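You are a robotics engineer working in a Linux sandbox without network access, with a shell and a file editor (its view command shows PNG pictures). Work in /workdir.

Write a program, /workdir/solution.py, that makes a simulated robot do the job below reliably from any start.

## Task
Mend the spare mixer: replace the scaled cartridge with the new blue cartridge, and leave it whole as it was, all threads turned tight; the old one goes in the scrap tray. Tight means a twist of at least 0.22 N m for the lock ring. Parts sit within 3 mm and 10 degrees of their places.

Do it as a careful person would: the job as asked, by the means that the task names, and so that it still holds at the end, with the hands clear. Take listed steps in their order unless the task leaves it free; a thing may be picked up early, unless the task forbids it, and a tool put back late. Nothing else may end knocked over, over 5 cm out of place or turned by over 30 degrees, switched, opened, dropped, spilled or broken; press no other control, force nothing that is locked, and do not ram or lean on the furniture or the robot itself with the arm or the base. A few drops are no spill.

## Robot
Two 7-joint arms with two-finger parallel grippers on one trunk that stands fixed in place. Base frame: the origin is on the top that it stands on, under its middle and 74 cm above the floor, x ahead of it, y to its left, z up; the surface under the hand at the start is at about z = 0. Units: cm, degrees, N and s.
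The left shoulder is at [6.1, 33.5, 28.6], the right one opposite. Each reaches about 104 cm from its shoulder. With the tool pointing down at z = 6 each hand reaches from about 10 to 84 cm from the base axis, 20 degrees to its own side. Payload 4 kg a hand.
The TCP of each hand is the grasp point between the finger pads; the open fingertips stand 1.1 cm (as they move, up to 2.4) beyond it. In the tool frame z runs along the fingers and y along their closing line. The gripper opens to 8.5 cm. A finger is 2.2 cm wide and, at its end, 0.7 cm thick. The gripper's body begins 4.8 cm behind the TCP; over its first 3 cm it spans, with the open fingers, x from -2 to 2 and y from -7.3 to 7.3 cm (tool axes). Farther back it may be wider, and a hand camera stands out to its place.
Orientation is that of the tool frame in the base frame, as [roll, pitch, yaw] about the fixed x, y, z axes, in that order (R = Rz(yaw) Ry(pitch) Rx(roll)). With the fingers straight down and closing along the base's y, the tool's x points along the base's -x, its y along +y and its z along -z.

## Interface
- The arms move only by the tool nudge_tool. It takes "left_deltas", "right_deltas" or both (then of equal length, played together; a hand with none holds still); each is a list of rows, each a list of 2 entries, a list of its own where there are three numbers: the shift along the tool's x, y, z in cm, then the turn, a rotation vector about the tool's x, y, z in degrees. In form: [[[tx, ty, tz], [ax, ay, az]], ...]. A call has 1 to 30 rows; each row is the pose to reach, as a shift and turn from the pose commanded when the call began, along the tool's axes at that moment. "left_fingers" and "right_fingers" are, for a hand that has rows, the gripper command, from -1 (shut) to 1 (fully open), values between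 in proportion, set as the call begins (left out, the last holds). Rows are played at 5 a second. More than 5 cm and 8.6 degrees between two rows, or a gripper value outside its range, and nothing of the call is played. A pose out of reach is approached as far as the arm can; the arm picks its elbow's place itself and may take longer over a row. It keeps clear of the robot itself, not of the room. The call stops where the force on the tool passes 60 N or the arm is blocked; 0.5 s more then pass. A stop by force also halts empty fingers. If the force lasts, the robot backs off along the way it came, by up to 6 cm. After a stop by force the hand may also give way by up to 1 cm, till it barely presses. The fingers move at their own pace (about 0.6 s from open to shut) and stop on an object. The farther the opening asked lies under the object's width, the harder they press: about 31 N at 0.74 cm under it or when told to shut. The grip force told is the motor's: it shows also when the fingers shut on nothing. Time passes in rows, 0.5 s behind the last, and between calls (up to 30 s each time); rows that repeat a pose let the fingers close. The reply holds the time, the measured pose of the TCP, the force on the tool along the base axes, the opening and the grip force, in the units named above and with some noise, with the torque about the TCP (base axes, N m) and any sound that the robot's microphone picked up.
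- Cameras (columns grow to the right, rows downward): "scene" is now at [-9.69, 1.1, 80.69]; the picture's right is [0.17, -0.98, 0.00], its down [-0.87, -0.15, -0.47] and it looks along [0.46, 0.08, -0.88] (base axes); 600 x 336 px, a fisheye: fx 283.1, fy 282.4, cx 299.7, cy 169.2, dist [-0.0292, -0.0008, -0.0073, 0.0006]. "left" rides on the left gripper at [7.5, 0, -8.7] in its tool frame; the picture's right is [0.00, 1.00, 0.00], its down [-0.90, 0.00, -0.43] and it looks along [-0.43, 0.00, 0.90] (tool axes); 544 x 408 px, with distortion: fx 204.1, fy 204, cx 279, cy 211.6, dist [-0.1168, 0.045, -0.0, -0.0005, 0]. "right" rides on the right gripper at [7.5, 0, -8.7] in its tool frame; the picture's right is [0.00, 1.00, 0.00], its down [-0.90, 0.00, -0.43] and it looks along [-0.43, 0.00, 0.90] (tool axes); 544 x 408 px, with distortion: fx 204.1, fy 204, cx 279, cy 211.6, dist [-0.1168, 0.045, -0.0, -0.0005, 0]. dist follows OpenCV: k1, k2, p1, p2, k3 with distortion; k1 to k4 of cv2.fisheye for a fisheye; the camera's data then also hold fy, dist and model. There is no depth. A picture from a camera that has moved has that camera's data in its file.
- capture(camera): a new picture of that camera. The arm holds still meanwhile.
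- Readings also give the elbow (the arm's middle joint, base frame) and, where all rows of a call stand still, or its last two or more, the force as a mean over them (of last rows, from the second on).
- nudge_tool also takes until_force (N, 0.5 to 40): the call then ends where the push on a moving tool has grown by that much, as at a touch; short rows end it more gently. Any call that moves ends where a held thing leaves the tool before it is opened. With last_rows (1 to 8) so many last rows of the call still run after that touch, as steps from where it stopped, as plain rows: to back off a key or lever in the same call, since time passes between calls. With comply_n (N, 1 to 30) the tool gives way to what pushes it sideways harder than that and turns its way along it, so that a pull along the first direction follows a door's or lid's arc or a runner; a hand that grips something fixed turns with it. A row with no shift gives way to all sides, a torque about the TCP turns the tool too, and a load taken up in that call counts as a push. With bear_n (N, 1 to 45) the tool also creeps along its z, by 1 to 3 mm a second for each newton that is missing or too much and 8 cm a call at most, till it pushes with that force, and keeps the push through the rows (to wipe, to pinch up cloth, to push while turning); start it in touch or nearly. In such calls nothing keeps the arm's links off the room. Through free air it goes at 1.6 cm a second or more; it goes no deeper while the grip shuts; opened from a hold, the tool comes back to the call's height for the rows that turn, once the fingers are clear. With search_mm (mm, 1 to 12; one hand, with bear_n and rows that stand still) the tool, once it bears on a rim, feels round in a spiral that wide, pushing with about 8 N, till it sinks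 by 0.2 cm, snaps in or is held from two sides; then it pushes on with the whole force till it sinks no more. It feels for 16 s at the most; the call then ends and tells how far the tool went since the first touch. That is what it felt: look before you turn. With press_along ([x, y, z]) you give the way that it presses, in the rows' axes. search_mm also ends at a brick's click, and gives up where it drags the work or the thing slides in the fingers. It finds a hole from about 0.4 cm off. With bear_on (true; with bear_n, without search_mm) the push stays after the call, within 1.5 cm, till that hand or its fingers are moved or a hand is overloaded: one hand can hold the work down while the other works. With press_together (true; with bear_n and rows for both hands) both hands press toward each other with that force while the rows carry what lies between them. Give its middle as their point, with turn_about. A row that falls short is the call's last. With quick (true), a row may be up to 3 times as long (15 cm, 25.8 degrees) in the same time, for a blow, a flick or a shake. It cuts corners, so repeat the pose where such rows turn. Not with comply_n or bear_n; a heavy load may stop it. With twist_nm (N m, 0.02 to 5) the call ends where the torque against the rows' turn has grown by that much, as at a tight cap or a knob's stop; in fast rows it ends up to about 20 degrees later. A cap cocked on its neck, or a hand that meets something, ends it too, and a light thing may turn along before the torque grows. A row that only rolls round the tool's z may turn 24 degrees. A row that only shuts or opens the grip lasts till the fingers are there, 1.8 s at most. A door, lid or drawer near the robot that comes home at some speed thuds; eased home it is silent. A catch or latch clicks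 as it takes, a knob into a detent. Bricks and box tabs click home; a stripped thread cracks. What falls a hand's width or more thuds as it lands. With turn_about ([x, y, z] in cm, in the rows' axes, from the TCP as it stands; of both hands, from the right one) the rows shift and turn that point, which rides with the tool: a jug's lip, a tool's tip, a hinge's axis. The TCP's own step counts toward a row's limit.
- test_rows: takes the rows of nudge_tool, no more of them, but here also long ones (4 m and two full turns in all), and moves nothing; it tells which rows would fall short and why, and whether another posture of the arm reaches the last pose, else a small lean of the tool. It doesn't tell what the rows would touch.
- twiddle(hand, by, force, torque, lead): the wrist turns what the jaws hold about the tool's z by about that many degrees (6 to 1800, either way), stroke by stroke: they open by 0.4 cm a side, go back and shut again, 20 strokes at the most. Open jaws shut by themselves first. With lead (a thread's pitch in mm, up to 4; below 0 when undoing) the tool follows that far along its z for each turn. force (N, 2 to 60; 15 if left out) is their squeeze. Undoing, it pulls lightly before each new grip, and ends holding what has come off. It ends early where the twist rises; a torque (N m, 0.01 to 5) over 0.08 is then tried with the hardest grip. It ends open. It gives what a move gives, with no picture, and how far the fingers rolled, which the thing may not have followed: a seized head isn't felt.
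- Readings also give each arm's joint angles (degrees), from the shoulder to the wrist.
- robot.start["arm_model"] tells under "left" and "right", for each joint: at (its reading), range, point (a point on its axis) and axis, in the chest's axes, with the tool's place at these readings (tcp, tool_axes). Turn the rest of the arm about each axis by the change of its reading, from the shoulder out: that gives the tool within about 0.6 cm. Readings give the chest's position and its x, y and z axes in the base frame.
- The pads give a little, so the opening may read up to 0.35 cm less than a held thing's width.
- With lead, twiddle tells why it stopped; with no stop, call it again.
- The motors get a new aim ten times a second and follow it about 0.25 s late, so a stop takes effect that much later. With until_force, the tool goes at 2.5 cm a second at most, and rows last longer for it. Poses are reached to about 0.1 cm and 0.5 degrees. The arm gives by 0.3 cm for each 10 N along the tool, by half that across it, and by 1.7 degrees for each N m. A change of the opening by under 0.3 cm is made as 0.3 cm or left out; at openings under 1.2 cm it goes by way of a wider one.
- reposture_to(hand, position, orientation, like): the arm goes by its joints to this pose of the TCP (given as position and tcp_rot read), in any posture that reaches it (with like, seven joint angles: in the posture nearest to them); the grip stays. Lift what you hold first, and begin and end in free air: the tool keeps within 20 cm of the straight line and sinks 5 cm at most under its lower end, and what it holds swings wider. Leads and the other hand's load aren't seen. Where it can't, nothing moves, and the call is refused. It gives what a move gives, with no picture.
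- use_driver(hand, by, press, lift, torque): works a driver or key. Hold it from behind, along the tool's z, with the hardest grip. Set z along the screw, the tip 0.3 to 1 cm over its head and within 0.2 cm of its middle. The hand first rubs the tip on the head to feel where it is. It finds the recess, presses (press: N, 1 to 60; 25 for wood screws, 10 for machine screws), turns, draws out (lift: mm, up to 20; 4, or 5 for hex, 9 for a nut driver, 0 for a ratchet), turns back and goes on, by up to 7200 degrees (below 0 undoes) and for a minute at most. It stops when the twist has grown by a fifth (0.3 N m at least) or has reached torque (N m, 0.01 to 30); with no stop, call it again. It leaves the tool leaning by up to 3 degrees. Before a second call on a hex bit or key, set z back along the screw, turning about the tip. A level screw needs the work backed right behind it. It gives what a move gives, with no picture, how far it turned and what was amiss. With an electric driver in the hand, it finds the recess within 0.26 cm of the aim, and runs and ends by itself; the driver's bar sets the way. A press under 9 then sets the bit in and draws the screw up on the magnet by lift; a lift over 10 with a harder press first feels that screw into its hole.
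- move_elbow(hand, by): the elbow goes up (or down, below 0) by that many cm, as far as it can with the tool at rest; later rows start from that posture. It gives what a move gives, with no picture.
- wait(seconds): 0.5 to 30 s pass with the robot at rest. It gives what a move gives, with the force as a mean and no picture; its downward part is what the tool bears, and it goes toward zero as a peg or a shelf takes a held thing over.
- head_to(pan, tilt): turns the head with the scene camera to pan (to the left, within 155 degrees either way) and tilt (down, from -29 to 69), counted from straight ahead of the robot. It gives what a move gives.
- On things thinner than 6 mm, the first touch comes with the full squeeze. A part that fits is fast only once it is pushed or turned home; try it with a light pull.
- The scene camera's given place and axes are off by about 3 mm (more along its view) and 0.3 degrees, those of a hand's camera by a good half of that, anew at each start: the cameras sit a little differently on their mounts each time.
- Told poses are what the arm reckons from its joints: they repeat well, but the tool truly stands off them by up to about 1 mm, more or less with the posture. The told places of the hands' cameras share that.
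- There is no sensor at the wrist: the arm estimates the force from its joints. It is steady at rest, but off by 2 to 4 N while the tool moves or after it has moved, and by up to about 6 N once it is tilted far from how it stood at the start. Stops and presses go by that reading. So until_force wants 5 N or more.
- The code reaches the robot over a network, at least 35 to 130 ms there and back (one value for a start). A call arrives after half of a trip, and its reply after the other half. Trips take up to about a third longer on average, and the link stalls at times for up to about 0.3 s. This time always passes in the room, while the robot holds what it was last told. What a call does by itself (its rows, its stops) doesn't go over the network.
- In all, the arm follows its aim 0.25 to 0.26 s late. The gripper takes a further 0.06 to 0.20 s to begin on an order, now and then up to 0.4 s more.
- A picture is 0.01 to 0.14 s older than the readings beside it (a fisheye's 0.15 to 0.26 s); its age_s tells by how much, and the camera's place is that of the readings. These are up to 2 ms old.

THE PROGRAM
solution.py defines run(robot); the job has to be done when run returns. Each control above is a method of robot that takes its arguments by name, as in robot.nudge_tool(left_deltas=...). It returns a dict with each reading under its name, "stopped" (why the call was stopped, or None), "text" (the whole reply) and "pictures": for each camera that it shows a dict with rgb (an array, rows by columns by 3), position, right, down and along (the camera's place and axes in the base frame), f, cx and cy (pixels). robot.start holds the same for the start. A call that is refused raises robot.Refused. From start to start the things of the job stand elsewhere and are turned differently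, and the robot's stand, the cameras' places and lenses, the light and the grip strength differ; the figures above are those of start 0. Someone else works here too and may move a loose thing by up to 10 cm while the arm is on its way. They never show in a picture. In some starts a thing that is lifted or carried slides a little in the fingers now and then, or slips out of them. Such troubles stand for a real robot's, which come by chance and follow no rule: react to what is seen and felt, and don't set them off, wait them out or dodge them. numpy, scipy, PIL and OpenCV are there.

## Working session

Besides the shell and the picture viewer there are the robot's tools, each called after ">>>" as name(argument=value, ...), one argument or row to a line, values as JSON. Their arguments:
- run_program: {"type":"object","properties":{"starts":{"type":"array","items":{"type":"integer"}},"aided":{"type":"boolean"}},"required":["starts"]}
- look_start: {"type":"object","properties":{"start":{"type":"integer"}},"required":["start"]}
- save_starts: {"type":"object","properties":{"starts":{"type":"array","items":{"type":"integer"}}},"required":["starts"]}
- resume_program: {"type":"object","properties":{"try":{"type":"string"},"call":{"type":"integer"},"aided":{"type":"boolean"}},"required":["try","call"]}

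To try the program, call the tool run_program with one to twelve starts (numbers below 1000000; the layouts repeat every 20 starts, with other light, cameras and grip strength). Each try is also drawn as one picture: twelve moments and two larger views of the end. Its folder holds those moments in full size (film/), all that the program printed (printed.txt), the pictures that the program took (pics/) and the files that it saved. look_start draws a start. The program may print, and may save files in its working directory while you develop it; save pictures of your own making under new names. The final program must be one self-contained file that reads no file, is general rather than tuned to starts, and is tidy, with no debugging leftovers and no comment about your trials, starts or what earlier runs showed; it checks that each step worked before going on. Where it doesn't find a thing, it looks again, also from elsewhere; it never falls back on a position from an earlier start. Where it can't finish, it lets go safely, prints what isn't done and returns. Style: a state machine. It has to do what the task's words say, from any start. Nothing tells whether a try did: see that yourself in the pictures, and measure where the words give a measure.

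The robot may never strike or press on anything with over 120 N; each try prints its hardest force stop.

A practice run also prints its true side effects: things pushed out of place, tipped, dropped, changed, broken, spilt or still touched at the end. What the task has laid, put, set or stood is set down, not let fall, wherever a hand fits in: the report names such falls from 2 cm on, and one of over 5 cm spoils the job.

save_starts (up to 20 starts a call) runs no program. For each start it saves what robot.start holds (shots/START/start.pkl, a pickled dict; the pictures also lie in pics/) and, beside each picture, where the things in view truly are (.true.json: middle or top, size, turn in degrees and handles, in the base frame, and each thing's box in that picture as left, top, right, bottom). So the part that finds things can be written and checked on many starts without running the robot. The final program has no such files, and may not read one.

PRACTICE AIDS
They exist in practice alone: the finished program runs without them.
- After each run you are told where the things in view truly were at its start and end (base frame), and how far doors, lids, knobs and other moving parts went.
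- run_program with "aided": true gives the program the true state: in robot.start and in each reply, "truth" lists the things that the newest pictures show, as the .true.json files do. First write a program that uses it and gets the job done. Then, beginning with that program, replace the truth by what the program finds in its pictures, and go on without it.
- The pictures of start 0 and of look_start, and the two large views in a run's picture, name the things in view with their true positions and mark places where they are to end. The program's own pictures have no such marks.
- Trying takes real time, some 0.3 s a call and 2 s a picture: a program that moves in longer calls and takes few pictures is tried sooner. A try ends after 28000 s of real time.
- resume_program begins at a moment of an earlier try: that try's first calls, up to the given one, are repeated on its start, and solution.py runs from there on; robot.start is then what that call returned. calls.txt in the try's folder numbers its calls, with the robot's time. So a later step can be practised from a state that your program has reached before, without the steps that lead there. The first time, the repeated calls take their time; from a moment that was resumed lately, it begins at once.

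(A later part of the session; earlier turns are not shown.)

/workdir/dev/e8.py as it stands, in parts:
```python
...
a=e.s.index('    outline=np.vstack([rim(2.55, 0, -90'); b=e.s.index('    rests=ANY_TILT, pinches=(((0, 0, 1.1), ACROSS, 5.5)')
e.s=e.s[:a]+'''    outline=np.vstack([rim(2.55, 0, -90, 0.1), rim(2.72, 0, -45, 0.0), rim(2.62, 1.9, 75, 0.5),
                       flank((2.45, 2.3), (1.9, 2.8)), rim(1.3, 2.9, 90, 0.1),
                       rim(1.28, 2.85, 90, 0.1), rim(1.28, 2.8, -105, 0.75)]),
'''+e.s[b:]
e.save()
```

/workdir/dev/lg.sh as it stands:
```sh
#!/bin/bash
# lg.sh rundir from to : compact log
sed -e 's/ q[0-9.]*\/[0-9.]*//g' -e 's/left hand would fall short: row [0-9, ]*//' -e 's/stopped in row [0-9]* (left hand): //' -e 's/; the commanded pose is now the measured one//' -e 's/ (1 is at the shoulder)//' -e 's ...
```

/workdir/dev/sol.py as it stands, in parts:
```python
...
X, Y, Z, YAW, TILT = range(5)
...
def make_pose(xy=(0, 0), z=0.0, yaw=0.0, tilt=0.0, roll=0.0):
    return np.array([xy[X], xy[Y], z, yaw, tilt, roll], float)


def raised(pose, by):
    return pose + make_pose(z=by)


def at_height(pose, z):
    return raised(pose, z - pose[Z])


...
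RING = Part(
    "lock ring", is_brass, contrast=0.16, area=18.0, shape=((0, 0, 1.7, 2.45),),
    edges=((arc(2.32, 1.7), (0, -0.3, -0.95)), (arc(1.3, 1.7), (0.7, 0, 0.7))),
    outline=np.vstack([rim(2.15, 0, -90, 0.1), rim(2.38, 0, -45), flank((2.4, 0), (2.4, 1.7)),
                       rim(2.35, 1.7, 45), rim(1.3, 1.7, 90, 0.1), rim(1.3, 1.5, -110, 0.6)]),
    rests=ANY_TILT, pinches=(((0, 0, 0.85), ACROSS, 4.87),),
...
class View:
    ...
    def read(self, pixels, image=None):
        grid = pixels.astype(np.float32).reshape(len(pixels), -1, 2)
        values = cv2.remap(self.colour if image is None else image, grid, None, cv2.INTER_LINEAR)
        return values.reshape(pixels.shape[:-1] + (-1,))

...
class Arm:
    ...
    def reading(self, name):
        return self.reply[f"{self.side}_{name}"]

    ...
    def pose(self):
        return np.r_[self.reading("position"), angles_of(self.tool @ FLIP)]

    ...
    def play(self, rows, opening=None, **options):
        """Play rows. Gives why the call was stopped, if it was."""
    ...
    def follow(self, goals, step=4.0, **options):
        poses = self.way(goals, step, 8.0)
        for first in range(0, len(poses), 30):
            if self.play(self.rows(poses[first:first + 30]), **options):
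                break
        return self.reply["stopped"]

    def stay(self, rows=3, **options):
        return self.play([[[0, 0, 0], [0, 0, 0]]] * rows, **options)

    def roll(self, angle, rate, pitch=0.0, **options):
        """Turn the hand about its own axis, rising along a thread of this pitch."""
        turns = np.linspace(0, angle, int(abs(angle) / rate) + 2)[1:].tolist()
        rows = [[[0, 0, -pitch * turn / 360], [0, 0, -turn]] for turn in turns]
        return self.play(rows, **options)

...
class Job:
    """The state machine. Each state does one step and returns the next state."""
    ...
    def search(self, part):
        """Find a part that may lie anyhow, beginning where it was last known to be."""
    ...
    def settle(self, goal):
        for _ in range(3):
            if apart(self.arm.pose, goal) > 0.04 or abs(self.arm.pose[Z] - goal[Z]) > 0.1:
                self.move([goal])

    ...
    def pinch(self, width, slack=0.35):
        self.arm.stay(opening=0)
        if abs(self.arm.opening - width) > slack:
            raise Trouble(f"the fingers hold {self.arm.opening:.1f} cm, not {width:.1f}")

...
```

>>> run_program(
  starts=[200,201,202,203,204,205,206,207,208,209,210,211],
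)

```text
start 200: the program ran to its end; ended at 536 s after 322 calls; force stops 0; side effects: none; picture: runs/056_start200/film.png
truly, at the start (base frame, cm): blue cartridge middle [33.1, 24.2, 4.4], turned 158.0 degrees; dome cover middle [30.1, -1.5, 15.3], turned -90.0 degrees; mixer handle middle [30.1, 1.9, 18.5], turned -90.0 degrees; mixer scrap top [34.6, -19.5, 1.4], turned -90.0 degrees; mixer leaflet middle [54.4, -22.8, 13.3], turned -90.0 degrees; scrap tray middle [34.6, -19.5, 2.3], turned -90.0 degrees; spare mixer middle [30.1, 3.4, 8.1], turned -90.0 degrees; mixer parts board middle [28.6, 1.0, 0.5], turned -90.0 degrees; tidy parts board middle [54.1, -14.0, 78.7], turned -90.0 degrees; tidy tray middle [51.6, -14.0, 78.2], turned -90.0 degrees
truly, at the end (base frame, cm): dome cover middle [30.0, -1.6, 15.3], turned -90.0 degrees; mixer handle middle [30.1, 1.8, 18.5], turned -91.0 degrees; scaled cartridge middle [34.6, -19.7, 4.8], turned -91.0 degrees; mixer scrap top [34.6, -19.5, 1.4], turned -90.0 degrees; spare mixer middle [30.1, 3.3, 8.1], turned -90.0 degrees; mixer parts board middle [28.6, 1.0, 0.5], turned -90.0 degrees; mixer leaflet middle [54.4, -22.8, 13.3], turned -90.0 degrees; scrap tray middle [34.6, -19.5, 2.3], turned -90.0 degrees
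The mixer is mended.

start 201: the program ran to its end; ended at 769 s after 486 calls; force stops 0; side effects: none; picture: runs/056_start201/film.png
truly, at the start (base frame, cm): blue cartridge middle [34.6, 26.5, 4.4], turned -15.0 degrees; dome cover middle [35.1, -1.5, 15.3], turned -90.0 degrees; mixer handle middle [35.1, 1.9, 18.5], turned -90.0 degrees; mixer scrap top [39.6, -19.5, 1.4], turned -90.0 degrees; spare mixer middle [35.1, 3.4, 8.1], turned -90.0 degrees; scrap tray middle [39.6, -19.5, 2.3], turned -90.0 degrees; mixer parts board middle [33.6, 1.0, 0.5], turned -90.0 degrees; mixer leaflet middle [62.1, -22.8, 13.3], turned -93.0 degrees
truly, at the end (base frame, cm): dome cover middle [35.1, -1.5, 15.3], turned -6.0 degrees; mixer handle middle [35.2, 1.9, 18.5], turned -92.0 degrees; scaled cartridge middle [39.8, -19.6, 4.8], turned -90.0 degrees; mixer scrap top [39.6, -19.5, 1.4], turned -90.0 degrees; spare mixer middle [35.1, 3.4, 8.1], turned -90.0 degrees; mixer parts board middle [33.6, 1.0, 0.5], turned -90.0 degrees; scrap tray middle [39.6, -19.5, 2.3], turned -90.0 degrees; mixer leaflet middle [62.1, -22.8, 13.3], turned -93.0 degrees
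put_away: the dome cover has slipped
The mixer is mended.

start 202: the program ran to its end; ended at 519 s after 298 calls; force stops 0; side effects: none; picture: runs/056_start202/film.png
truly, at the start (base frame, cm): blue cartridge middle [33.8, 27.4, 4.4], turned 116.0 degrees; dome cover middle [35.1, 3.5, 15.3], turned -90.0 degrees; mixer handle middle [35.1, 6.9, 18.5], turned -90.0 degrees; mixer scrap top [39.6, -14.5, 1.4], turned -90.0 degrees; spare mixer middle [35.1, 8.4, 8.1], turned -90.0 degrees; scrap tray middle [39.6, -14.5, 2.3], turned -90.0 degrees; mixer parts board middle [33.6, 6.0, 0.5], turned -90.0 degrees; mixer leaflet middle [62.1, -25.8, 13.3], turned -88.0 degrees
truly, at the end (base frame, cm): dome cover middle [35.0, 3.5, 15.3], turned -90.0 degrees; mixer handle middle [35.1, 6.9, 18.5], turned -91.0 degrees; scaled cartridge middle [39.6, -14.7, 4.8], turned -90.0 degrees; mixer scrap top [39.6, -14.5, 1.4], turned -90.0 degrees; spare mixer middle [35.0, 8.4, 8.1], turned -90.0 degrees; mixer parts board middle [33.6, 6.0, 0.5], turned -90.0 degrees; mixer leaflet middle [62.1, -25.8, 13.3], turned -88.0 degrees; scrap tray middle [39.6, -14.5, 2.3], turned -90.0 degrees
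The mixer is mended.

start 203: the program ran to its end; ended at 583 s after 351 calls; force stops 0; side effects: none; picture: runs/056_start203/film.png
truly, at the start (base frame, cm): blue cartridge middle [34.8, 23.9, 4.4], turned 114.0 degrees; dome cover middle [35.1, -1.5, 15.3], turned -90.0 degrees; mixer handle middle [35.1, 1.9, 18.5], turned -90.0 degrees; mixer scrap top [39.6, -19.5, 1.4], turned -90.0 degrees; spare mixer middle [35.1, 3.4, 8.1], turned -90.0 degrees; mixer leaflet middle [61.1, -18.0, 13.3], turned -90.0 degrees; scrap tray middle [39.6, -19.5, 2.3], turned -90.0 degrees; mixer parts board middle [33.6, 1.0, 0.5], turned -90.0 degrees; tidy tray middle [56.6, -14.0, 78.2], turned -90.0 degrees; tidy parts board middle [59.1, -14.0, 78.7], turned -90.0 degrees; sponge cradle middle [53.1, -34.0, 79.1], turned -95.0 degrees
truly, at the end (base frame, cm): dome cover middle [35.1, -1.5, 15.3], turned -91.0 degrees; mixer handle middle [35.1, 1.9, 18.5], turned -90.0 degrees; scaled cartridge middle [39.7, -19.7, 4.8], turned -90.0 degrees; mixer scrap top [39.6, -19.5, 1.4], turned -90.0 degrees; spare mixer middle [35.1, 3.3, 8.1], turned -90.0 degrees; mixer parts board middle [33.6, 1.0, 0.5], turned -90.0 degrees; scrap tray middle [39.6, -19.5, 2.3], turned -90.0 degrees; mixer leaflet middle [61.1, -18.0, 13.3], turned -90.0 degrees
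put_on: the blue cartridge has slipped
The mixer is mended.

start 204: the program ran to its end; ended at 485 s after 282 calls; force stops 0; side effects: none; picture: runs/056_start204/film.png
truly, at the start (base frame, cm): blue cartridge middle [28.3, 18.4, 4.4], turned 142.0 degrees; dome cover middle [30.1, -6.5, 15.3], turned -90.0 degrees; mixer handle middle [30.1, -3.1, 18.5], turned -90.0 degrees; mixer scrap top [34.6, -24.5, 1.4], turned -90.0 degrees; spare mixer middle [30.1, -1.6, 8.1], turned -90.0 degrees; mixer parts board middle [28.6, -4.0, 0.5], turned -90.0 degrees; tidy tray middle [51.6, -19.0, 78.2], turned -90.0 degrees; tidy parts board middle [54.1, -19.0, 78.7], turned -90.0 degrees; scrap tray middle [34.6, -24.5, 2.3], turned -90.0 degrees; sponge cradle middle [48.1, -39.0, 79.1], turned -95.0 degrees; mixer leaflet middle [56.2, -25.7, 13.3], turned -95.0 degrees
truly, at the end (base frame, cm): dome cover middle [30.1, -6.6, 15.3], turned -90.0 degrees; mixer handle middle [30.2, -3.2, 18.5], turned -91.0 degrees; scaled cartridge middle [34.7, -24.7, 4.8], turned -90.0 degrees; mixer scrap top [34.6, -24.5, 1.4], turned -90.0 degrees; spare mixer middle [30.1, -1.7, 8.1], turned -90.0 degrees; mixer parts board middle [28.6, -4.0, 0.5], turned -90.0 degrees; scrap tray middle [34.6, -24.5, 2.3], turned -90.0 degrees; mixer leaflet middle [56.2, -25.7, 13.3], turned -95.0 degrees
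The mixer is mended.

start 205: the program ran to its end; ended at 531 s after 303 calls; force stops 0; side effects: none; picture: runs/056_start205/film.png
truly, at the start (base frame, cm): blue cartridge middle [36.4, 20.8, 4.4], turned -119.0 degrees; dome cover middle [35.1, -6.5, 15.3], turned -90.0 degrees; mixer handle middle [35.1, -3.1, 18.5], turned -90.0 degrees; mixer scrap top [39.6, -24.5, 1.4], turned -90.0 degrees; spare mixer middle [35.1, -1.6, 8.1], turned -90.0 degrees; mixer parts board middle [33.6, -4.0, 0.5], turned -90.0 degrees; tidy tray middle [56.6, -19.0, 78.2], turned -90.0 degrees; tidy parts board middle [59.1, -19.0, 78.7], turned -90.0 degrees; sponge cradle middle [53.1, -39.0, 79.1], turned -95.0 degrees; scrap tray middle [39.6, -24.5, 2.3], turned -90.0 degrees
truly, at the end (base frame, cm): dome cover middle [35.1, -6.5, 15.3], turned -90.0 degrees; mixer handle middle [35.2, -3.1, 18.5], turned -91.0 degrees; scaled cartridge middle [39.6, -24.7, 4.8], turned -90.0 degrees; mixer scrap top [39.6, -24.5, 1.4], turned -90.0 degrees; spare mixer middle [35.1, -1.7, 8.1], turned -90.0 degrees; mixer parts board middle [33.6, -4.0, 0.5], turned -90.0 degrees; scrap tray middle [39.6, -24.5, 2.3], turned -90.0 degrees; mixer leaflet middle [61.0, -27.2, 13.3], turned -95.0 degrees
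The mixer is mended.

start 206: the program ran to its end; ended at 544 s after 313 calls; force stops 0; side effects: none; picture: runs/056_start206/film.png
truly, at the start (base frame, cm): blue cartridge middle [28.0, 23.4, 4.4], turned 165.0 degrees; dome cover middle [30.1, -1.5, 15.3], turned -90.0 degrees; mixer handle middle [30.1, 1.9, 18.5], turned -90.0 degrees; mixer scrap top [34.6, -19.5, 1.4], turned -90.0 degrees; spare mixer middle [30.1, 3.4, 8.1], turned -90.0 degrees; scrap tray middle [34.6, -19.5, 2.3], turned -90.0 degrees; mixer parts board middle [28.6, 1.0, 0.5], turned -90.0 degrees; mixer leaflet middle [55.7, -32.7, 13.3], turned -87.0 degrees; tidy tray middle [51.6, -14.0, 78.2], turned -90.0 degrees; tidy parts board middle [54.1, -14.0, 78.7], turned -90.0 degrees
truly, at the end (base frame, cm): dome cover middle [30.1, -1.6, 15.3], turned -90.0 degrees; mixer handle middle [30.1, 1.8, 18.5], turned -90.0 degrees; scaled cartridge middle [34.7, -19.7, 4.8], turned -90.0 degrees; mixer scrap top [34.6, -19.5, 1.4], turned -90.0 degrees; spare mixer middle [30.1, 3.3, 8.1], turned -90.0 degrees; mixer parts board middle [28.6, 1.0, 0.5], turned -90.0 degrees; mixer leaflet middle [55.7, -32.7, 13.3], turned -87.0 degrees; scrap tray middle [34.6, -19.5, 2.3], turned -90.0 degrees
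The mixer is mended.

start 207: the program ran to its end; ended at 494 s after 293 calls; force stops 0; side effects: none; picture: runs/056_start207/film.png
truly, at the start (base frame, cm): blue cartridge middle [34.6, 20.3, 4.4], turned 50.0 degrees; dome cover middle [35.1, -6.5, 15.3], turned -90.0 degrees; mixer handle middle [35.1, -3.1, 18.5], turned -90.0 degrees; mixer scrap top [39.6, -24.5, 1.4], turned -90.0 degrees; mixer leaflet middle [59.8, -28.9, 13.3], turned -89.0 degrees; scrap tray middle [39.6, -24.5, 2.3], turned -90.0 degrees; spare mixer middle [35.1, -1.6, 8.1], turned -90.0 degrees; mixer parts board middle [33.6, -4.0, 0.5], turned -90.0 degrees; tidy tray middle [56.6, -19.0, 78.2], turned -90.0 degrees; tidy parts board middle [59.1, -19.0, 78.7], turned -90.0 degrees
truly, at the end (base frame, cm): dome cover middle [35.0, -6.5, 15.3], turned -90.0 degrees; mixer handle middle [35.1, -3.1, 18.5], turned -90.0 degrees; scaled cartridge middle [39.5, -24.7, 4.8], turned -91.0 degrees; mixer scrap top [39.6, -24.5, 1.4], turned -90.0 degrees; spare mixer middle [35.0, -1.7, 8.1], turned -90.0 degrees; mixer parts board middle [33.6, -4.0, 0.5], turned -90.0 degrees; mixer leaflet middle [59.8, -28.9, 13.3], turned -89.0 degrees; scrap tray middle [39.6, -24.5, 2.3], turned -90.0 degrees
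The mixer is mended.

start 208: the program ran to its end; ended at 503 s after 294 calls; force stops 0; side effects: none; picture: runs/056_start208/film.png
truly, at the start (base frame, cm): blue cartridge middle [27.1, 34.0, 4.4], turned 2.0 degrees; dome cover middle [30.1, 8.5, 15.3], turned -90.0 degrees; mixer handle middle [30.1, 11.9, 18.5], turned -90.0 degrees; mixer scrap top [34.6, -9.5, 1.4], turned -90.0 degrees; mixer leaflet middle [54.9, -13.5, 13.3], turned -90.0 degrees; scrap tray middle [34.6, -9.5, 2.3], turned -90.0 degrees; spare mixer middle [30.1, 13.4, 8.1], turned -90.0 degrees; mixer parts board middle [28.6, 11.0, 0.5], turned -90.0 degrees
truly, at the end (base frame, cm): dome cover middle [30.0, 8.5, 15.3], turned -93.0 degrees; mixer handle middle [30.1, 11.8, 18.5], turned -91.0 degrees; scaled cartridge middle [34.6, -9.7, 4.8], turned -91.0 degrees; mixer scrap top [34.6, -9.5, 1.4], turned -90.0 degrees; spare mixer middle [30.0, 13.3, 8.1], turned -90.0 degrees; mixer parts board middle [28.6, 11.0, 0.5], turned -90.0 degrees; mixer leaflet middle [54.9, -13.5, 13.3], turned -90.0 degrees; scrap tray middle [34.6, -9.5, 2.3], turned -90.0 degrees
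The mixer is mended.

start 209: the program ran to its end; ended at 511 s after 301 calls; force stops 0; side effects: none; picture: runs/056_start209/film.png
truly, at the start (base frame, cm): blue cartridge middle [26.0, 17.8, 4.4], turned 86.0 degrees; dome cover middle [30.1, -6.5, 15.3], turned -90.0 degrees; mixer handle middle [30.1, -3.1, 18.5], turned -90.0 degrees; mixer scrap top [34.6, -24.5, 1.4], turned -90.0 degrees; spare mixer middle [30.1, -1.6, 8.1], turned -90.0 degrees; mixer parts board middle [28.6, -4.0, 0.5], turned -90.0 degrees; tidy tray middle [51.6, -19.0, 78.2], turned -90.0 degrees; tidy parts board middle [54.1, -19.0, 78.7], turned -90.0 degrees; sponge cradle middle [48.1, -39.0, 79.1], turned -95.0 degrees; mixer leaflet middle [55.0, -25.1, 13.3], turned -87.0 degrees; scrap tray middle [34.6, -24.5, 2.3], turned -90.0 degrees
truly, at the end (base frame, cm): dome cover middle [30.1, -6.5, 15.3], turned -91.0 degrees; mixer handle middle [30.1, -3.1, 18.5], turned -90.0 degrees; scaled cartridge middle [34.8, -24.6, 4.8], turned -90.0 degrees; mixer scrap top [34.6, -24.5, 1.4], turned -90.0 degrees; spare mixer middle [30.1, -1.6, 8.1], turned -90.0 degrees; mixer parts board middle [28.6, -4.0, 0.5], turned -90.0 degrees; scrap tray middle [34.6, -24.5, 2.3], turned -90.0 degrees; mixer leaflet middle [55.0, -25.1, 13.3], turned -87.0 degrees
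The mixer is mended.

start 210: the program ran to its end; ended at 509 s after 303 calls; force stops 0; side effects: none; picture: runs/056_start210/film.png
truly, at the start (base frame, cm): blue cartridge middle [30.0, 28.1, 4.4], turned -21.0 degrees; dome cover middle [30.1, 3.5, 15.3], turned -90.0 degrees; mixer handle middle [30.1, 6.9, 18.5], turned -90.0 degrees; mixer scrap top [34.6, -14.5, 1.4], turned -90.0 degrees; mixer leaflet middle [56.1, -14.1, 13.3], turned -96.0 degrees; scrap tray middle [34.6, -14.5, 2.3], turned -90.0 degrees; spare mixer middle [30.1, 8.4, 8.1], turned -90.0 degrees; mixer parts board middle [28.6, 6.0, 0.5], turned -90.0 degrees; square flask middle [49.6, 11.0, 83.0], turned -84.0 degrees
truly, at the end (base frame, cm): dome cover middle [30.1, 3.5, 15.3], turned -90.0 degrees; mixer handle middle [30.0, 6.9, 18.5], turned -89.0 degrees; scaled cartridge middle [34.6, -14.5, 4.8], turned -90.0 degrees; mixer scrap top [34.6, -14.5, 1.4], turned -90.0 degrees; spare mixer middle [30.1, 8.3, 8.1], turned -90.0 degrees; mixer parts board middle [28.6, 6.0, 0.5], turned -90.0 degrees; scrap tray middle [34.6, -14.5, 2.3], turned -90.0 degrees; mixer leaflet middle [56.1, -14.1, 13.3], turned -96.0 degrees
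The mixer is mended.

start 211: the program ran to its end; ended at 504 s after 297 calls; force stops 0; side effects: none; picture: runs/056_start211/film.png
truly, at the start (base frame, cm): blue cartridge middle [33.0, 21.7, 4.4], turned 98.0 degrees; dome cover middle [35.1, -1.5, 15.3], turned -90.0 degrees; mixer handle middle [35.1, 1.9, 18.5], turned -90.0 degrees; mixer scrap top [39.6, -19.5, 1.4], turned -90.0 degrees; scrap tray middle [39.6, -19.5, 2.3], turned -90.0 degrees; spare mixer middle [35.1, 3.4, 8.1], turned -90.0 degrees; square flask middle [54.6, 6.0, 83.0], turned -84.0 degrees; mixer leaflet middle [61.1, -23.2, 13.3], turned -95.0 degrees; tidy tray middle [56.6, -14.0, 78.2], turned -90.0 degrees; mixer parts board middle [33.6, 1.0, 0.5], turned -90.0 degrees; tidy parts board middle [59.1, -14.0, 78.7], turned -90.0 degrees
truly, at the end (base frame, cm): dome cover middle [35.1, -1.5, 15.3], turned -90.0 degrees; mixer handle middle [35.1, 1.9, 18.5], turned -90.0 degrees; scaled cartridge middle [39.6, -19.7, 4.8], turned -90.0 degrees; mixer scrap top [39.6, -19.5, 1.4], turned -90.0 degrees; spare mixer middle [35.1, 3.4, 8.1], turned -90.0 degrees; mixer parts board middle [33.6, 1.0, 0.5], turned -90.0 degrees; scrap tray middle [39.6, -19.5, 2.3], turned -90.0 degrees; mixer leaflet middle [61.1, -23.2, 13.3], turned -95.0 degrees
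The mixer is mended.
```

```bash
cd /workdir/dev; for r in 051_start108 051_start118 051_start113; do ./lg.sh $r 1 999 150 | awk '/^TIGHTEN/{f=1} f&&/roll/{print} /^PUT_ON/{f=0}' | tail -7; echo; done
```

```text
 roll 241 yaw 255.9 z 16.48 T -0.12 F [-0.8, -1.5, -1.3] False 46.0
 roll -240 yaw 14.6 z 16.4 T 0.04 F [2.5, -0.8, -0.3] False 165.0
 roll 240 yaw 255.2 z 16.37 T -0.1 F [-1.4, 0.9, 0.5] False 165.0
 roll -240 yaw 108.8 z 16.33 T -0.33 F [1.5, -0.9, 0.0] True 30.0
 roll -94 yaw 106.9 z 16.32 T -0.3 F [1.5, -1.5, 0.6] True 24.0
 roll -92 yaw 99.6 z 16.3 T -0.29 F [0.0, -0.5, -1.0] True 24.0
 roll -20 yaw 80.7 z 16.29 T 0.42 F [-0.7, 1.9, 0.9] False 24.0

 roll 240 yaw 255.8 z 16.49 T -0.12 F [0.5, -1.7, 1.0] False 46.0
 roll -240 yaw 15.1 z 16.43 T -0.14 F [-0.9, -0.7, 0.0] False 165.0
 roll 240 yaw 255.3 z 16.4 T -0.21 F [1.5, 0.4, 1.2] False 165.0
 roll -240 yaw 125.2 z 16.38 T -0.38 F [0.2, -0.3, 2.0] True 38.0
 roll -110 yaw 105.8 z 16.38 T -0.96 F [1.4, -1.1, 1.9] True 27.0
 roll -91 yaw 104.0 z 16.37 T -1.08 F [0.8, 2.7, 0.4] True 24.0
 roll -20 yaw 85.7 z 16.34 T 0.12 F [0.5, -1.1, -1.3] False 24.0

 roll 240 yaw 255.0 z 16.47 T 0.19 F [-0.5, -0.1, 0.8] False 47.0
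 roll -240 yaw 15.2 z 16.43 T 0.05 F [1.6, 1.5, 2.8] False 167.0
 roll 240 yaw 254.9 z 16.46 T -0.12 F [1.0, -1.3, 3.7] False 167.0
 roll -240 yaw 119.3 z 16.38 T 0.08 F [-2.4, 0.8, 2.2] True 40.0
 roll -104 yaw 106.1 z 16.37 T -0.19 F [0.6, -0.7, 4.7] True 27.0
 roll -91 yaw 105.2 z 16.38 T 0.24 F [1.8, 1.6, 2.8] True 27.0
 roll -20 yaw 85.4 z 16.34 T 0.24 F [1.5, -2.2, 0.6] False 26.0
```

View /workdir/runs/056_start201/film.png

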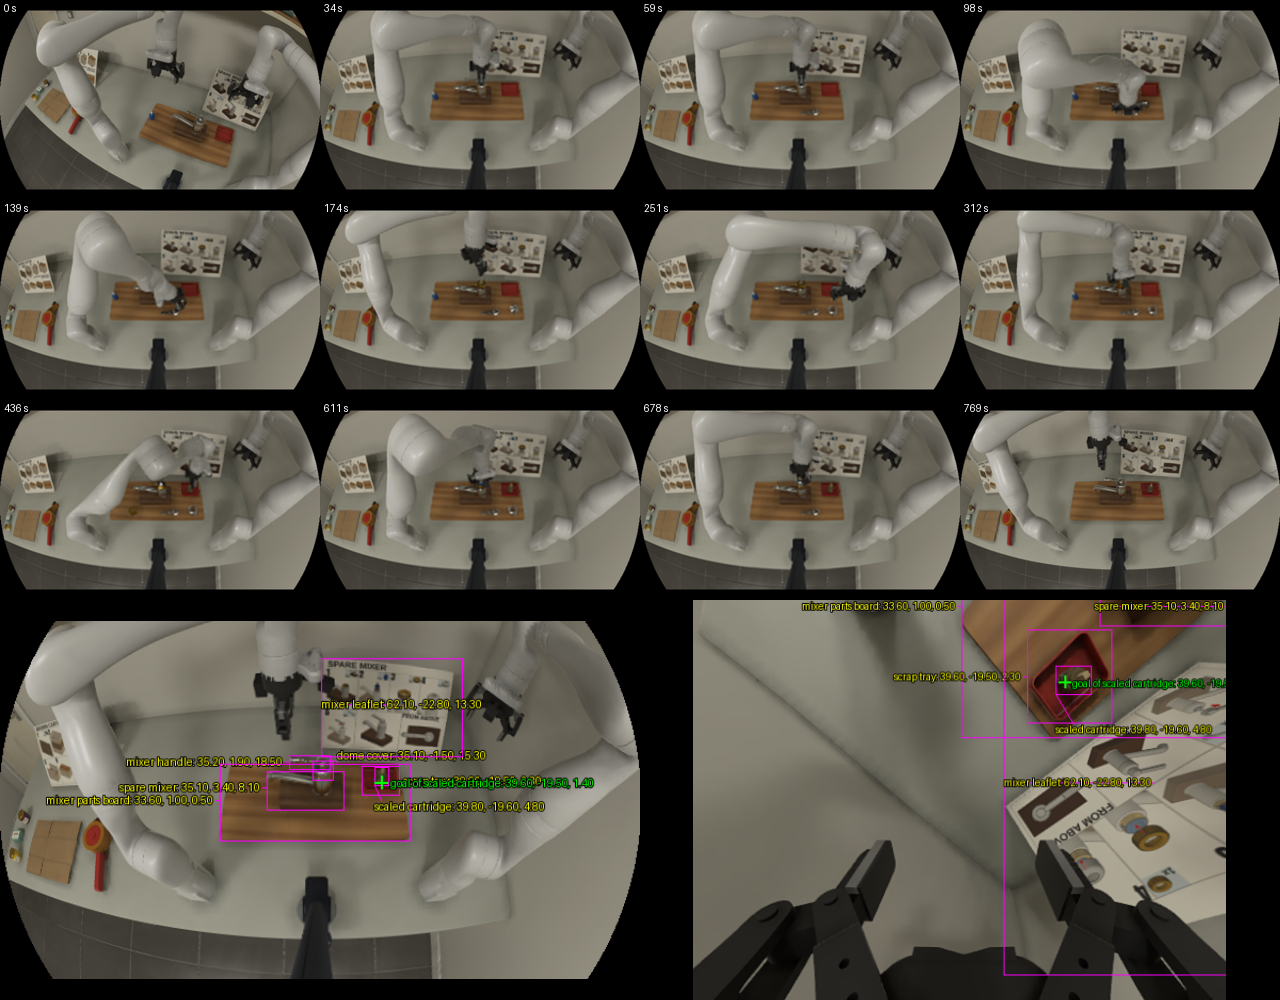

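>>> run_program(
  starts=[212,213,214,215,216,217,218,219,3300,3301,3302,3303],
)

```text
start 212: the program ran to its end; ended at 534 s after 313 calls; force stops 0; side effects: none; picture: runs/057_start212/film.png
truly, at the start (base frame, cm): blue cartridge middle [33.8, 22.9, 4.4], turned -60.0 degrees; dome cover middle [35.1, -6.5, 15.3], turned -90.0 degrees; mixer handle middle [35.1, -3.1, 18.5], turned -90.0 degrees; mixer scrap top [39.6, -24.5, 1.4], turned -90.0 degrees; scrap tray middle [39.6, -24.5, 2.3], turned -90.0 degrees; mixer leaflet middle [58.5, -31.6, 13.3], turned -91.0 degrees; spare mixer middle [35.1, -1.6, 8.1], turned -90.0 degrees; mixer parts board middle [33.6, -4.0, 0.5], turned -90.0 degrees
truly, at the end (base frame, cm): dome cover middle [35.1, -6.5, 15.3], turned -90.0 degrees; mixer handle middle [35.1, -3.1, 18.5], turned -90.0 degrees; scaled cartridge middle [39.7, -24.6, 4.8], turned -90.0 degrees; mixer scrap top [39.6, -24.5, 1.4], turned -90.0 degrees; spare mixer middle [35.0, -1.6, 8.1], turned -89.0 degrees; mixer parts board middle [33.6, -4.0, 0.5], turned -90.0 degrees; mixer leaflet middle [58.5, -31.6, 13.3], turned -91.0 degrees; scrap tray middle [39.6, -24.5, 2.3], turned -90.0 degrees
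The mixer is mended.

start 213: the program ran to its end; ended at 517 s after 306 calls; force stops 0; side effects: none; picture: runs/057_start213/film.png
truly, at the start (base frame, cm): blue cartridge middle [30.0, 28.3, 4.4], turned 145.0 degrees; dome cover middle [35.1, -1.5, 15.3], turned -90.0 degrees; mixer handle middle [35.1, 1.9, 18.5], turned -90.0 degrees; mixer scrap top [39.6, -19.5, 1.4], turned -90.0 degrees; spare mixer middle [35.1, 3.4, 8.1], turned -90.0 degrees; scrap tray middle [39.6, -19.5, 2.3], turned -90.0 degrees; tidy parts board middle [59.1, -14.0, 78.7], turned -90.0 degrees; mixer parts board middle [33.6, 1.0, 0.5], turned -90.0 degrees
truly, at the end (base frame, cm): dome cover middle [35.0, -1.5, 15.3], turned -90.0 degrees; mixer handle middle [35.1, 1.9, 18.5], turned -90.0 degrees; scaled cartridge middle [39.7, -19.7, 4.8], turned -90.0 degrees; mixer scrap top [39.6, -19.5, 1.4], turned -90.0 degrees; spare mixer middle [35.0, 3.3, 8.1], turned -90.0 degrees; mixer parts board middle [33.6, 1.0, 0.5], turned -90.0 degrees; mixer leaflet middle [59.5, -34.1, 13.3], turned -88.0 degrees; scrap tray middle [39.6, -19.5, 2.3], turned -90.0 degrees
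The mixer is mended.

start 214: the program ran to its end; ended at 514 s after 292 calls; force stops 0; side effects: none; picture: runs/057_start214/film.png
truly, at the start (base frame, cm): blue cartridge middle [31.4, 18.3, 4.4], turned 126.0 degrees; dome cover middle [30.1, -6.5, 15.3], turned -90.0 degrees; mixer handle middle [30.1, -3.1, 18.5], turned -90.0 degrees; mixer scrap top [34.6, -24.5, 1.4], turned -90.0 degrees; spare mixer middle [30.1, -1.6, 8.1], turned -90.0 degrees; mixer parts board middle [28.6, -4.0, 0.5], turned -90.0 degrees; scrap tray middle [34.6, -24.5, 2.3], turned -90.0 degrees; tidy parts board middle [54.1, -19.0, 78.7], turned -90.0 degrees; mixer leaflet middle [55.5, -35.7, 13.3], turned -96.0 degrees
truly, at the end (base frame, cm): dome cover middle [30.1, -6.5, 15.3], turned -90.0 degrees; mixer handle middle [30.1, -3.1, 18.5], turned -90.0 degrees; scaled cartridge middle [34.7, -24.5, 4.8], turned -91.0 degrees; mixer scrap top [34.6, -24.5, 1.4], turned -90.0 degrees; spare mixer middle [30.1, -1.6, 8.1], turned -90.0 degrees; mixer parts board middle [28.6, -4.0, 0.5], turned -90.0 degrees; mixer leaflet middle [55.5, -35.7, 13.3], turned -96.0 degrees; scrap tray middle [34.6, -24.5, 2.3], turned -90.0 degrees
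The mixer is mended.

start 215: the program ran to its end; ended at 491 s after 292 calls; force stops 0; side effects: none; picture: runs/057_start215/film.png
truly, at the start (base frame, cm): blue cartridge middle [35.4, 35.0, 4.4], turned 178.0 degrees; dome cover middle [35.1, 8.5, 15.3], turned -90.0 degrees; mixer handle middle [35.1, 11.9, 18.5], turned -90.0 degrees; mixer scrap top [39.6, -9.5, 1.4], turned -90.0 degrees; scrap tray middle [39.6, -9.5, 2.3], turned -90.0 degrees; spare mixer middle [35.1, 13.4, 8.1], turned -90.0 degrees; mixer parts board middle [33.6, 11.0, 0.5], turned -90.0 degrees; mixer leaflet middle [62.2, -22.8, 13.3], turned -93.0 degrees
truly, at the end (base frame, cm): dome cover middle [35.1, 8.5, 15.3], turned -91.0 degrees; mixer handle middle [35.2, 11.9, 18.5], turned -92.0 degrees; scaled cartridge middle [39.7, -9.7, 4.8], turned -90.0 degrees; mixer scrap top [39.6, -9.5, 1.4], turned -90.0 degrees; spare mixer middle [35.1, 13.4, 8.1], turned -90.0 degrees; mixer parts board middle [33.6, 11.0, 0.5], turned -90.0 degrees; mixer leaflet middle [62.2, -22.8, 13.3], turned -93.0 degrees; scrap tray middle [39.6, -9.5, 2.3], turned -90.0 degrees
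The mixer is mended.

start 216: the program ran to its end; ended at 521 s after 307 calls; force stops 0; side effects: none; picture: runs/057_start216/film.png
truly, at the start (base frame, cm): blue cartridge middle [35.3, 21.1, 4.4], turned -25.0 degrees; dome cover middle [35.1, -6.5, 15.3], turned -90.0 degrees; mixer handle middle [35.1, -3.1, 18.5], turned -90.0 degrees; mixer scrap top [39.6, -24.5, 1.4], turned -90.0 degrees; scrap tray middle [39.6, -24.5, 2.3], turned -90.0 degrees; spare mixer middle [35.1, -1.6, 8.1], turned -90.0 degrees; mixer leaflet middle [61.9, -24.2, 13.3], turned -90.0 degrees; mixer parts board middle [33.6, -4.0, 0.5], turned -90.0 degrees
truly, at the end (base frame, cm): dome cover middle [35.1, -6.5, 15.3], turned -90.0 degrees; mixer handle middle [35.1, -3.2, 18.5], turned -90.0 degrees; scaled cartridge middle [39.6, -24.6, 4.8], turned -90.0 degrees; mixer scrap top [39.6, -24.5, 1.4], turned -90.0 degrees; spare mixer middle [35.1, -1.7, 8.1], turned -90.0 degrees; mixer parts board middle [33.6, -4.0, 0.5], turned -90.0 degrees; scrap tray middle [39.6, -24.5, 2.3], turned -90.0 degrees; mixer leaflet middle [61.9, -24.2, 13.3], turned -90.0 degrees
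The mixer is mended.

start 217: the program ran to its end; ended at 497 s after 286 calls; force stops 0; side effects: none; picture: runs/057_start217/film.png
truly, at the start (base frame, cm): blue cartridge middle [28.3, 23.0, 4.4], turned -158.0 degrees; dome cover middle [30.1, -6.5, 15.3], turned -90.0 degrees; mixer handle middle [30.1, -3.1, 18.5], turned -90.0 degrees; mixer scrap top [34.6, -24.5, 1.4], turned -90.0 degrees; spare mixer middle [30.1, -1.6, 8.1], turned -90.0 degrees; mixer parts board middle [28.6, -4.0, 0.5], turned -90.0 degrees; tidy tray middle [51.6, -19.0, 78.2], turned -90.0 degrees; tidy parts board middle [54.1, -19.0, 78.7], turned -90.0 degrees; mixer leaflet middle [55.1, -24.5, 13.3], turned -89.0 degrees; scrap tray middle [34.6, -24.5, 2.3], turned -90.0 degrees
truly, at the end (base frame, cm): dome cover middle [30.0, -6.6, 15.3], turned -90.0 degrees; mixer handle middle [30.1, -3.2, 18.5], turned -90.0 degrees; scaled cartridge middle [34.8, -24.7, 4.8], turned -90.0 degrees; mixer scrap top [34.6, -24.5, 1.4], turned -90.0 degrees; spare mixer middle [30.1, -1.7, 8.1], turned -90.0 degrees; mixer parts board middle [28.6, -4.0, 0.5], turned -90.0 degrees; scrap tray middle [34.6, -24.5, 2.3], turned -90.0 degrees; mixer leaflet middle [55.1, -24.5, 13.3], turned -89.0 degrees
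The mixer is mended.

start 218: the program ran to its end; ended at 628 s after 409 calls; force stops 0; side effects: none; picture: runs/057_start218/film.png
truly, at the start (base frame, cm): blue cartridge middle [25.2, 15.7, 4.4], turned -150.0 degrees; dome cover middle [30.1, -6.5, 15.3], turned -90.0 degrees; mixer handle middle [30.1, -3.1, 18.5], turned -90.0 degrees; mixer scrap top [34.6, -24.5, 1.4], turned -90.0 degrees; spare mixer middle [30.1, -1.6, 8.1], turned -90.0 degrees; scrap tray middle [34.6, -24.5, 2.3], turned -90.0 degrees; mixer leaflet middle [55.3, -38.6, 13.3], turned -85.0 degrees; mixer parts board middle [28.6, -4.0, 0.5], turned -90.0 degrees; tidy parts board middle [54.1, -19.0, 78.7], turned -90.0 degrees; tidy tray middle [51.6, -19.0, 78.2], turned -90.0 degrees
truly, at the end (base frame, cm): dome cover middle [30.2, -6.5, 15.3], turned -83.0 degrees; mixer handle middle [30.2, -3.2, 18.5], turned -91.0 degrees; scaled cartridge middle [34.7, -24.7, 4.8], turned -90.0 degrees; mixer scrap top [34.6, -24.5, 1.4], turned -90.0 degrees; spare mixer middle [30.2, -1.7, 8.1], turned -90.0 degrees; mixer parts board middle [28.6, -4.0, 0.5], turned -90.0 degrees; mixer leaflet middle [55.3, -38.6, 13.3], turned -85.0 degrees; scrap tray middle [34.6, -24.5, 2.3], turned -90.0 degrees
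put_on: the handle has slipped
put_on: the handle has slipped
The mixer is mended.

start 219: the program ran to its end; ended at 500 s after 291 calls; force stops 0; side effects: none; picture: runs/057_start219/film.png
truly, at the start (base frame, cm): blue cartridge middle [37.0, 25.5, 4.4], turned -17.0 degrees; dome cover middle [35.1, -1.5, 15.3], turned -90.0 degrees; mixer handle middle [35.1, 1.9, 18.5], turned -90.0 degrees; mixer scrap top [39.6, -19.5, 1.4], turned -90.0 degrees; scrap tray middle [39.6, -19.5, 2.3], turned -90.0 degrees; mixer leaflet middle [61.1, -27.1, 13.3], turned -90.0 degrees; spare mixer middle [35.1, 3.4, 8.1], turned -90.0 degrees; mixer parts board middle [33.6, 1.0, 0.5], turned -90.0 degrees
truly, at the end (base frame, cm): dome cover middle [35.1, -1.5, 15.3], turned -90.0 degrees; mixer handle middle [35.1, 1.8, 18.5], turned -90.0 degrees; scaled cartridge middle [39.7, -19.7, 4.8], turned -90.0 degrees; mixer scrap top [39.6, -19.5, 1.4], turned -90.0 degrees; spare mixer middle [35.0, 3.3, 8.1], turned -89.0 degrees; mixer parts board middle [33.6, 1.0, 0.5], turned -90.0 degrees; mixer leaflet middle [61.1, -27.1, 13.3], turned -90.0 degrees; scrap tray middle [39.6, -19.5, 2.3], turned -90.0 degrees
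The mixer is mended.

start 3300: the program ran to its end; ended at 532 s after 303 calls; force stops 0; side effects: none; picture: runs/057_start3300/film.png
truly, at the start (base frame, cm): blue cartridge middle [33.1, 24.2, 4.4], turned 158.0 degrees; dome cover middle [30.1, -1.5, 15.3], turned -90.0 degrees; mixer handle middle [30.1, 1.9, 18.5], turned -90.0 degrees; mixer scrap top [34.6, -19.5, 1.4], turned -90.0 degrees; spare mixer middle [30.1, 3.4, 8.1], turned -90.0 degrees; mixer leaflet middle [54.4, -22.8, 13.3], turned -90.0 degrees; mixer parts board middle [28.6, 1.0, 0.5], turned -90.0 degrees; scrap tray middle [34.6, -19.5, 2.3], turned -90.0 degrees; tidy tray middle [51.6, -14.0, 78.2], turned -90.0 degrees; tidy parts board middle [54.1, -14.0, 78.7], turned -90.0 degrees; sponge cradle middle [48.1, -34.0, 79.1], turned -95.0 degrees
truly, at the end (base frame, cm): dome cover middle [30.0, -1.6, 15.3], turned -89.0 degrees; mixer handle middle [30.1, 1.8, 18.5], turned -92.0 degrees; scaled cartridge middle [34.5, -19.6, 4.8], turned -90.0 degrees; mixer scrap top [34.6, -19.5, 1.4], turned -90.0 degrees; spare mixer middle [30.0, 3.3, 8.1], turned -90.0 degrees; mixer parts board middle [28.6, 1.0, 0.5], turned -90.0 degrees; mixer leaflet middle [54.4, -22.8, 13.3], turned -90.0 degrees; scrap tray middle [34.6, -19.5, 2.3], turned -90.0 degrees
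The mixer is mended.

start 3301: the program ran to its end; ended at 517 s after 305 calls; force stops 0; side effects: none; picture: runs/057_start3301/film.png
truly, at the start (base frame, cm): blue cartridge middle [34.6, 26.5, 4.4], turned -15.0 degrees; dome cover middle [35.1, -1.5, 15.3], turned -90.0 degrees; mixer handle middle [35.1, 1.9, 18.5], turned -90.0 degrees; mixer scrap top [39.6, -19.5, 1.4], turned -90.0 degrees; spare mixer middle [35.1, 3.4, 8.1], turned -90.0 degrees; mixer parts board middle [33.6, 1.0, 0.5], turned -90.0 degrees; tidy parts board middle [59.1, -14.0, 78.7], turned -90.0 degrees; scrap tray middle [39.6, -19.5, 2.3], turned -90.0 degrees
truly, at the end (base frame, cm): dome cover middle [35.1, -1.5, 15.3], turned -91.0 degrees; mixer handle middle [35.0, 1.9, 18.5], turned -89.0 degrees; scaled cartridge middle [39.7, -19.6, 4.8], turned -90.0 degrees; mixer scrap top [39.6, -19.5, 1.4], turned -90.0 degrees; spare mixer middle [35.1, 3.3, 8.1], turned -90.0 degrees; mixer parts board middle [33.6, 1.0, 0.5], turned -90.0 degrees; scrap tray middle [39.6, -19.5, 2.3], turned -90.0 degrees; mixer leaflet middle [62.1, -22.8, 13.3], turned -93.0 degrees
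The mixer is mended.

start 3302: the program ran to its end; ended at 540 s after 308 calls; force stops 0; side effects: none; picture: runs/057_start3302/film.png
truly, at the start (base frame, cm): blue cartridge middle [33.8, 27.4, 4.4], turned 116.0 degrees; dome cover middle [35.1, 3.5, 15.3], turned -90.0 degrees; mixer handle middle [35.1, 6.9, 18.5], turned -90.0 degrees; mixer scrap top [39.6, -14.5, 1.4], turned -90.0 degrees; scrap tray middle [39.6, -14.5, 2.3], turned -90.0 degrees; spare mixer middle [35.1, 8.4, 8.1], turned -90.0 degrees; mixer parts board middle [33.6, 6.0, 0.5], turned -90.0 degrees; mixer leaflet middle [62.1, -25.8, 13.3], turned -88.0 degrees
truly, at the end (base frame, cm): dome cover middle [35.1, 3.5, 15.3], turned -90.0 degrees; mixer handle middle [35.1, 6.9, 18.5], turned -90.0 degrees; scaled cartridge middle [39.7, -14.6, 4.8], turned -90.0 degrees; mixer scrap top [39.6, -14.5, 1.4], turned -90.0 degrees; spare mixer middle [35.1, 8.3, 8.1], turned -89.0 degrees; mixer parts board middle [33.6, 6.0, 0.5], turned -90.0 degrees; mixer leaflet middle [62.1, -25.8, 13.3], turned -88.0 degrees; scrap tray middle [39.6, -14.5, 2.3], turned -90.0 degrees
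The mixer is mended.

start 3303: the program ran to its end; ended at 522 s after 293 calls; force stops 0; side effects: none; picture: runs/057_start3303/film.png
truly, at the start (base frame, cm): blue cartridge middle [34.8, 23.9, 4.4], turned 114.0 degrees; dome cover middle [35.1, -1.5, 15.3], turned -90.0 degrees; mixer handle middle [35.1, 1.9, 18.5], turned -90.0 degrees; mixer scrap top [39.6, -19.5, 1.4], turned -90.0 degrees; spare mixer middle [35.1, 3.4, 8.1], turned -90.0 degrees; scrap tray middle [39.6, -19.5, 2.3], turned -90.0 degrees; mixer leaflet middle [61.1, -18.0, 13.3], turned -90.0 degrees; tidy tray middle [56.6, -14.0, 78.2], turned -90.0 degrees; mixer parts board middle [33.6, 1.0, 0.5], turned -90.0 degrees; tidy parts board middle [59.1, -14.0, 78.7], turned -90.0 degrees
truly, at the end (base frame, cm): dome cover middle [35.1, -1.5, 15.3], turned -91.0 degrees; mixer handle middle [35.1, 1.9, 18.5], turned -90.0 degrees; scaled cartridge middle [39.5, -19.6, 4.8], turned -90.0 degrees; mixer scrap top [39.6, -19.5, 1.4], turned -90.0 degrees; spare mixer middle [35.1, 3.3, 8.1], turned -90.0 degrees; mixer parts board middle [33.6, 1.0, 0.5], turned -90.0 degrees; scrap tray middle [39.6, -19.5, 2.3], turned -90.0 degrees; mixer leaflet middle [61.1, -18.0, 13.3], turned -90.0 degrees
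The mixer is mended.
```

```bash
cd /workdir/dev; cmp sol.py ../solution.py && echo same; ./lg.sh 051_start113 1 999 150 | awk '/^TIGHTEN/{f=1} f{print} /^PUT_ON/{f=0}' | tail -9; python3 - <<'EOF'
import re
L=open('/workdir/runs/051_start113/log.txt').read()
m=re.search(r'TIGHTEN.*?PUT_ON call (\d+) t ([\d.]+)',L,re.S)
print(m.groups(),[l.strip() for l in open('/workdir/runs/051_start113/calls.txt') if abs(float(l.split()[1])-float(m[2]))<0.15])
EOF
```

```text
same
 roll -91 yaw 105.2 z 16.38 T 0.24 F [1.8, 1.6, 2.8] True 27.0
 roll -20 yaw 85.4 z 16.34 T 0.24 F [1.5, -2.2, 0.6] False 26.0
 release [35.08 -1.39 20.88 85.4 0.3 -0.2 ]
 touch 18.12 lowest 17.3
 feel lock ring 0.0
INSPECT call 219 t 403.9 lock ring
 straighten [95.1, 26.3, 70.3, 88.2, -25.0, 83.2, 66.8] -> [43.5, 16.6, -8.1, 86.4, 2.5, 77.1, 8.4] 4.9 []
 look_into_mixer [35.02 -1.59 0. 89.52 0. 0. ] lock ring err [-0.08 -0.02] -0.5 tilt 0
PUT_ON call 225 t 412.8 lock ring
('225', '412.8') ['224 412.8 s nudge_tool', '225 412.9 s capture']
```

```bash
cd /workdir/dev; cat > meas.py <<'EOF'

def run(robot):
    j = Job(robot); a = j.arm
    hand = make_pose((35.08, -1.55), RING.seat + RING.grip, 120)
    a.follow([at_height(a.pose, 26), at_height(hand, 26), raised(hand, 4)], opening=7)
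    a.follow([hand], step=0.5); j.settle(hand); a.stay(6); t0 = a.reading('ft_torque')[2]
    j.pinch(RING.width); a.stay(6)
    def ring():
        r = robot.capture(camera='left')
        return [t['yaw'] for t in r['truth'] if t['name'] == 'lock ring']
    out = []
    for k in range(14):
        a.play([[[0, 0, 0], [0, 0, -SENSE * 0.8]]] * 6)
        out.append('%.1f/%.2f/%s' % (a.pose[YAW], a.reading('ft_torque')[2] - t0, ring()))
    print('yaw/torque/ring', ' '.join(out))
EOF
(cat sol.py meas.py; echo "SENSE=-1") > ../solution.py
```

```text
(no output)
```

>>> resume_program(
  try="051_start113",
  call=225,
  aided=true,
)

```text
start 113: the program ran to its end; ended at 449 s after 33 calls; force stops 0; side effects: mixer ring is still touched; picture: runs/058_start113/film.png
truly, at the start (base frame, cm): blue cartridge middle [30.0, 28.3, 4.4], turned 145.0 degrees; dome cover middle [35.1, -1.5, 15.3], turned -90.0 degrees; mixer handle middle [35.1, 1.9, 18.5], turned -90.0 degrees; mixer scrap top [39.6, -19.5, 1.4], turned -90.0 degrees; scrap tray middle [39.6, -19.5, 2.3], turned -90.0 degrees; mixer leaflet middle [59.5, -34.1, 13.3], turned -88.0 degrees; spare mixer middle [35.1, 3.4, 8.1], turned -90.0 degrees; square flask middle [54.6, 6.0, 83.0], turned -84.0 degrees; mixer parts board middle [33.6, 1.0, 0.5], turned -90.0 degrees; tidy parts board middle [59.1, -14.0, 78.7], turned -90.0 degrees; tidy tray middle [56.6, -14.0, 78.2], turned -90.0 degrees
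truly, at the end (base frame, cm): blue cartridge middle [35.0, -1.7, 15.2], turned -90.0 degrees; lock ring middle [35.1, -1.6, 14.9], turned 25.0 degrees; dome cover middle [25.9, -17.0, 2.5], turned -90.0 degrees; mixer handle middle [24.9, -7.1, 2.5], turned -90.0 degrees; scaled cartridge middle [39.7, -19.6, 4.8], turned -89.0 degrees; mixer scrap top [39.6, -19.5, 1.4], turned -90.0 degrees; spare mixer middle [35.1, 3.3, 8.1], turned -90.0 degrees; mixer parts board middle [33.6, 1.0, 0.5], turned -90.0 degrees; scrap tray middle [39.6, -19.5, 2.3], turned -90.0 degrees; mixer leaflet middle [59.5, -34.1, 13.3], turned -88.0 degrees
yaw/torque/ring 119.9/0.27/[26.0] 118.8/0.50/[25.0] 118.2/0.31/[25.0] 117.4/0.42/[25.0] 116.5/0.01/[25.0] 115.7/0.32/[25.0] 114.8/0.32/[25.0] 114.0/0.07/[25.0] 113.2/0.12/[25.0] 112.4/0.03/[25.0] 111.5/-0.22/[25.0] 110.6/0.11/[25.0] 109.6/0.23/[25.0] 109.0/0.20/[25.0]
```

```bash
cd /workdir/dev; cat > meas.py <<'EOF'

def run(robot):
    j = Job(robot); a = j.arm
    hand = make_pose((35.08, -1.55), RING.seat + RING.grip, 120)
    a.follow([at_height(a.pose, 26), at_height(hand, 26), raised(hand, 4)], opening=7)
    a.follow([hand], step=0.5); j.settle(hand); a.stay(6)
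    def ring():
        r = robot.capture(camera='left')
        return [t['yaw'] for t in r['truth'] if t['name'] == 'lock ring']
    def torque(n=16):
        v = []
        for _ in range(n):
            a.stay(1); v.append(a.reading('ft_torque')[2])
        return '%.2f+-%.2f' % (np.mean(v), np.std(v))
    print('rest', torque(), ring())
    a.roll(-10, 5); print('free -10', a.reading('ft_torque')[2], torque())
    a.roll(10, 5); print('free +10', a.reading('ft_torque')[2], torque())
    for t in (0.22, 0.3, 0.45, 0.7):
        a.reply = robot.twiddle(hand='left', by=40, force=15, torque=t, lead=1.5)
        print(t, ring(), round(a.pose[YAW]), [l for l in a.reply['text'].split('\n') if not l.startswith(('left_', 'right_', 'chest', 'head', 'time'))])
EOF
(cat sol.py meas.py) > ../solution.py
```

```text
(no output)
```

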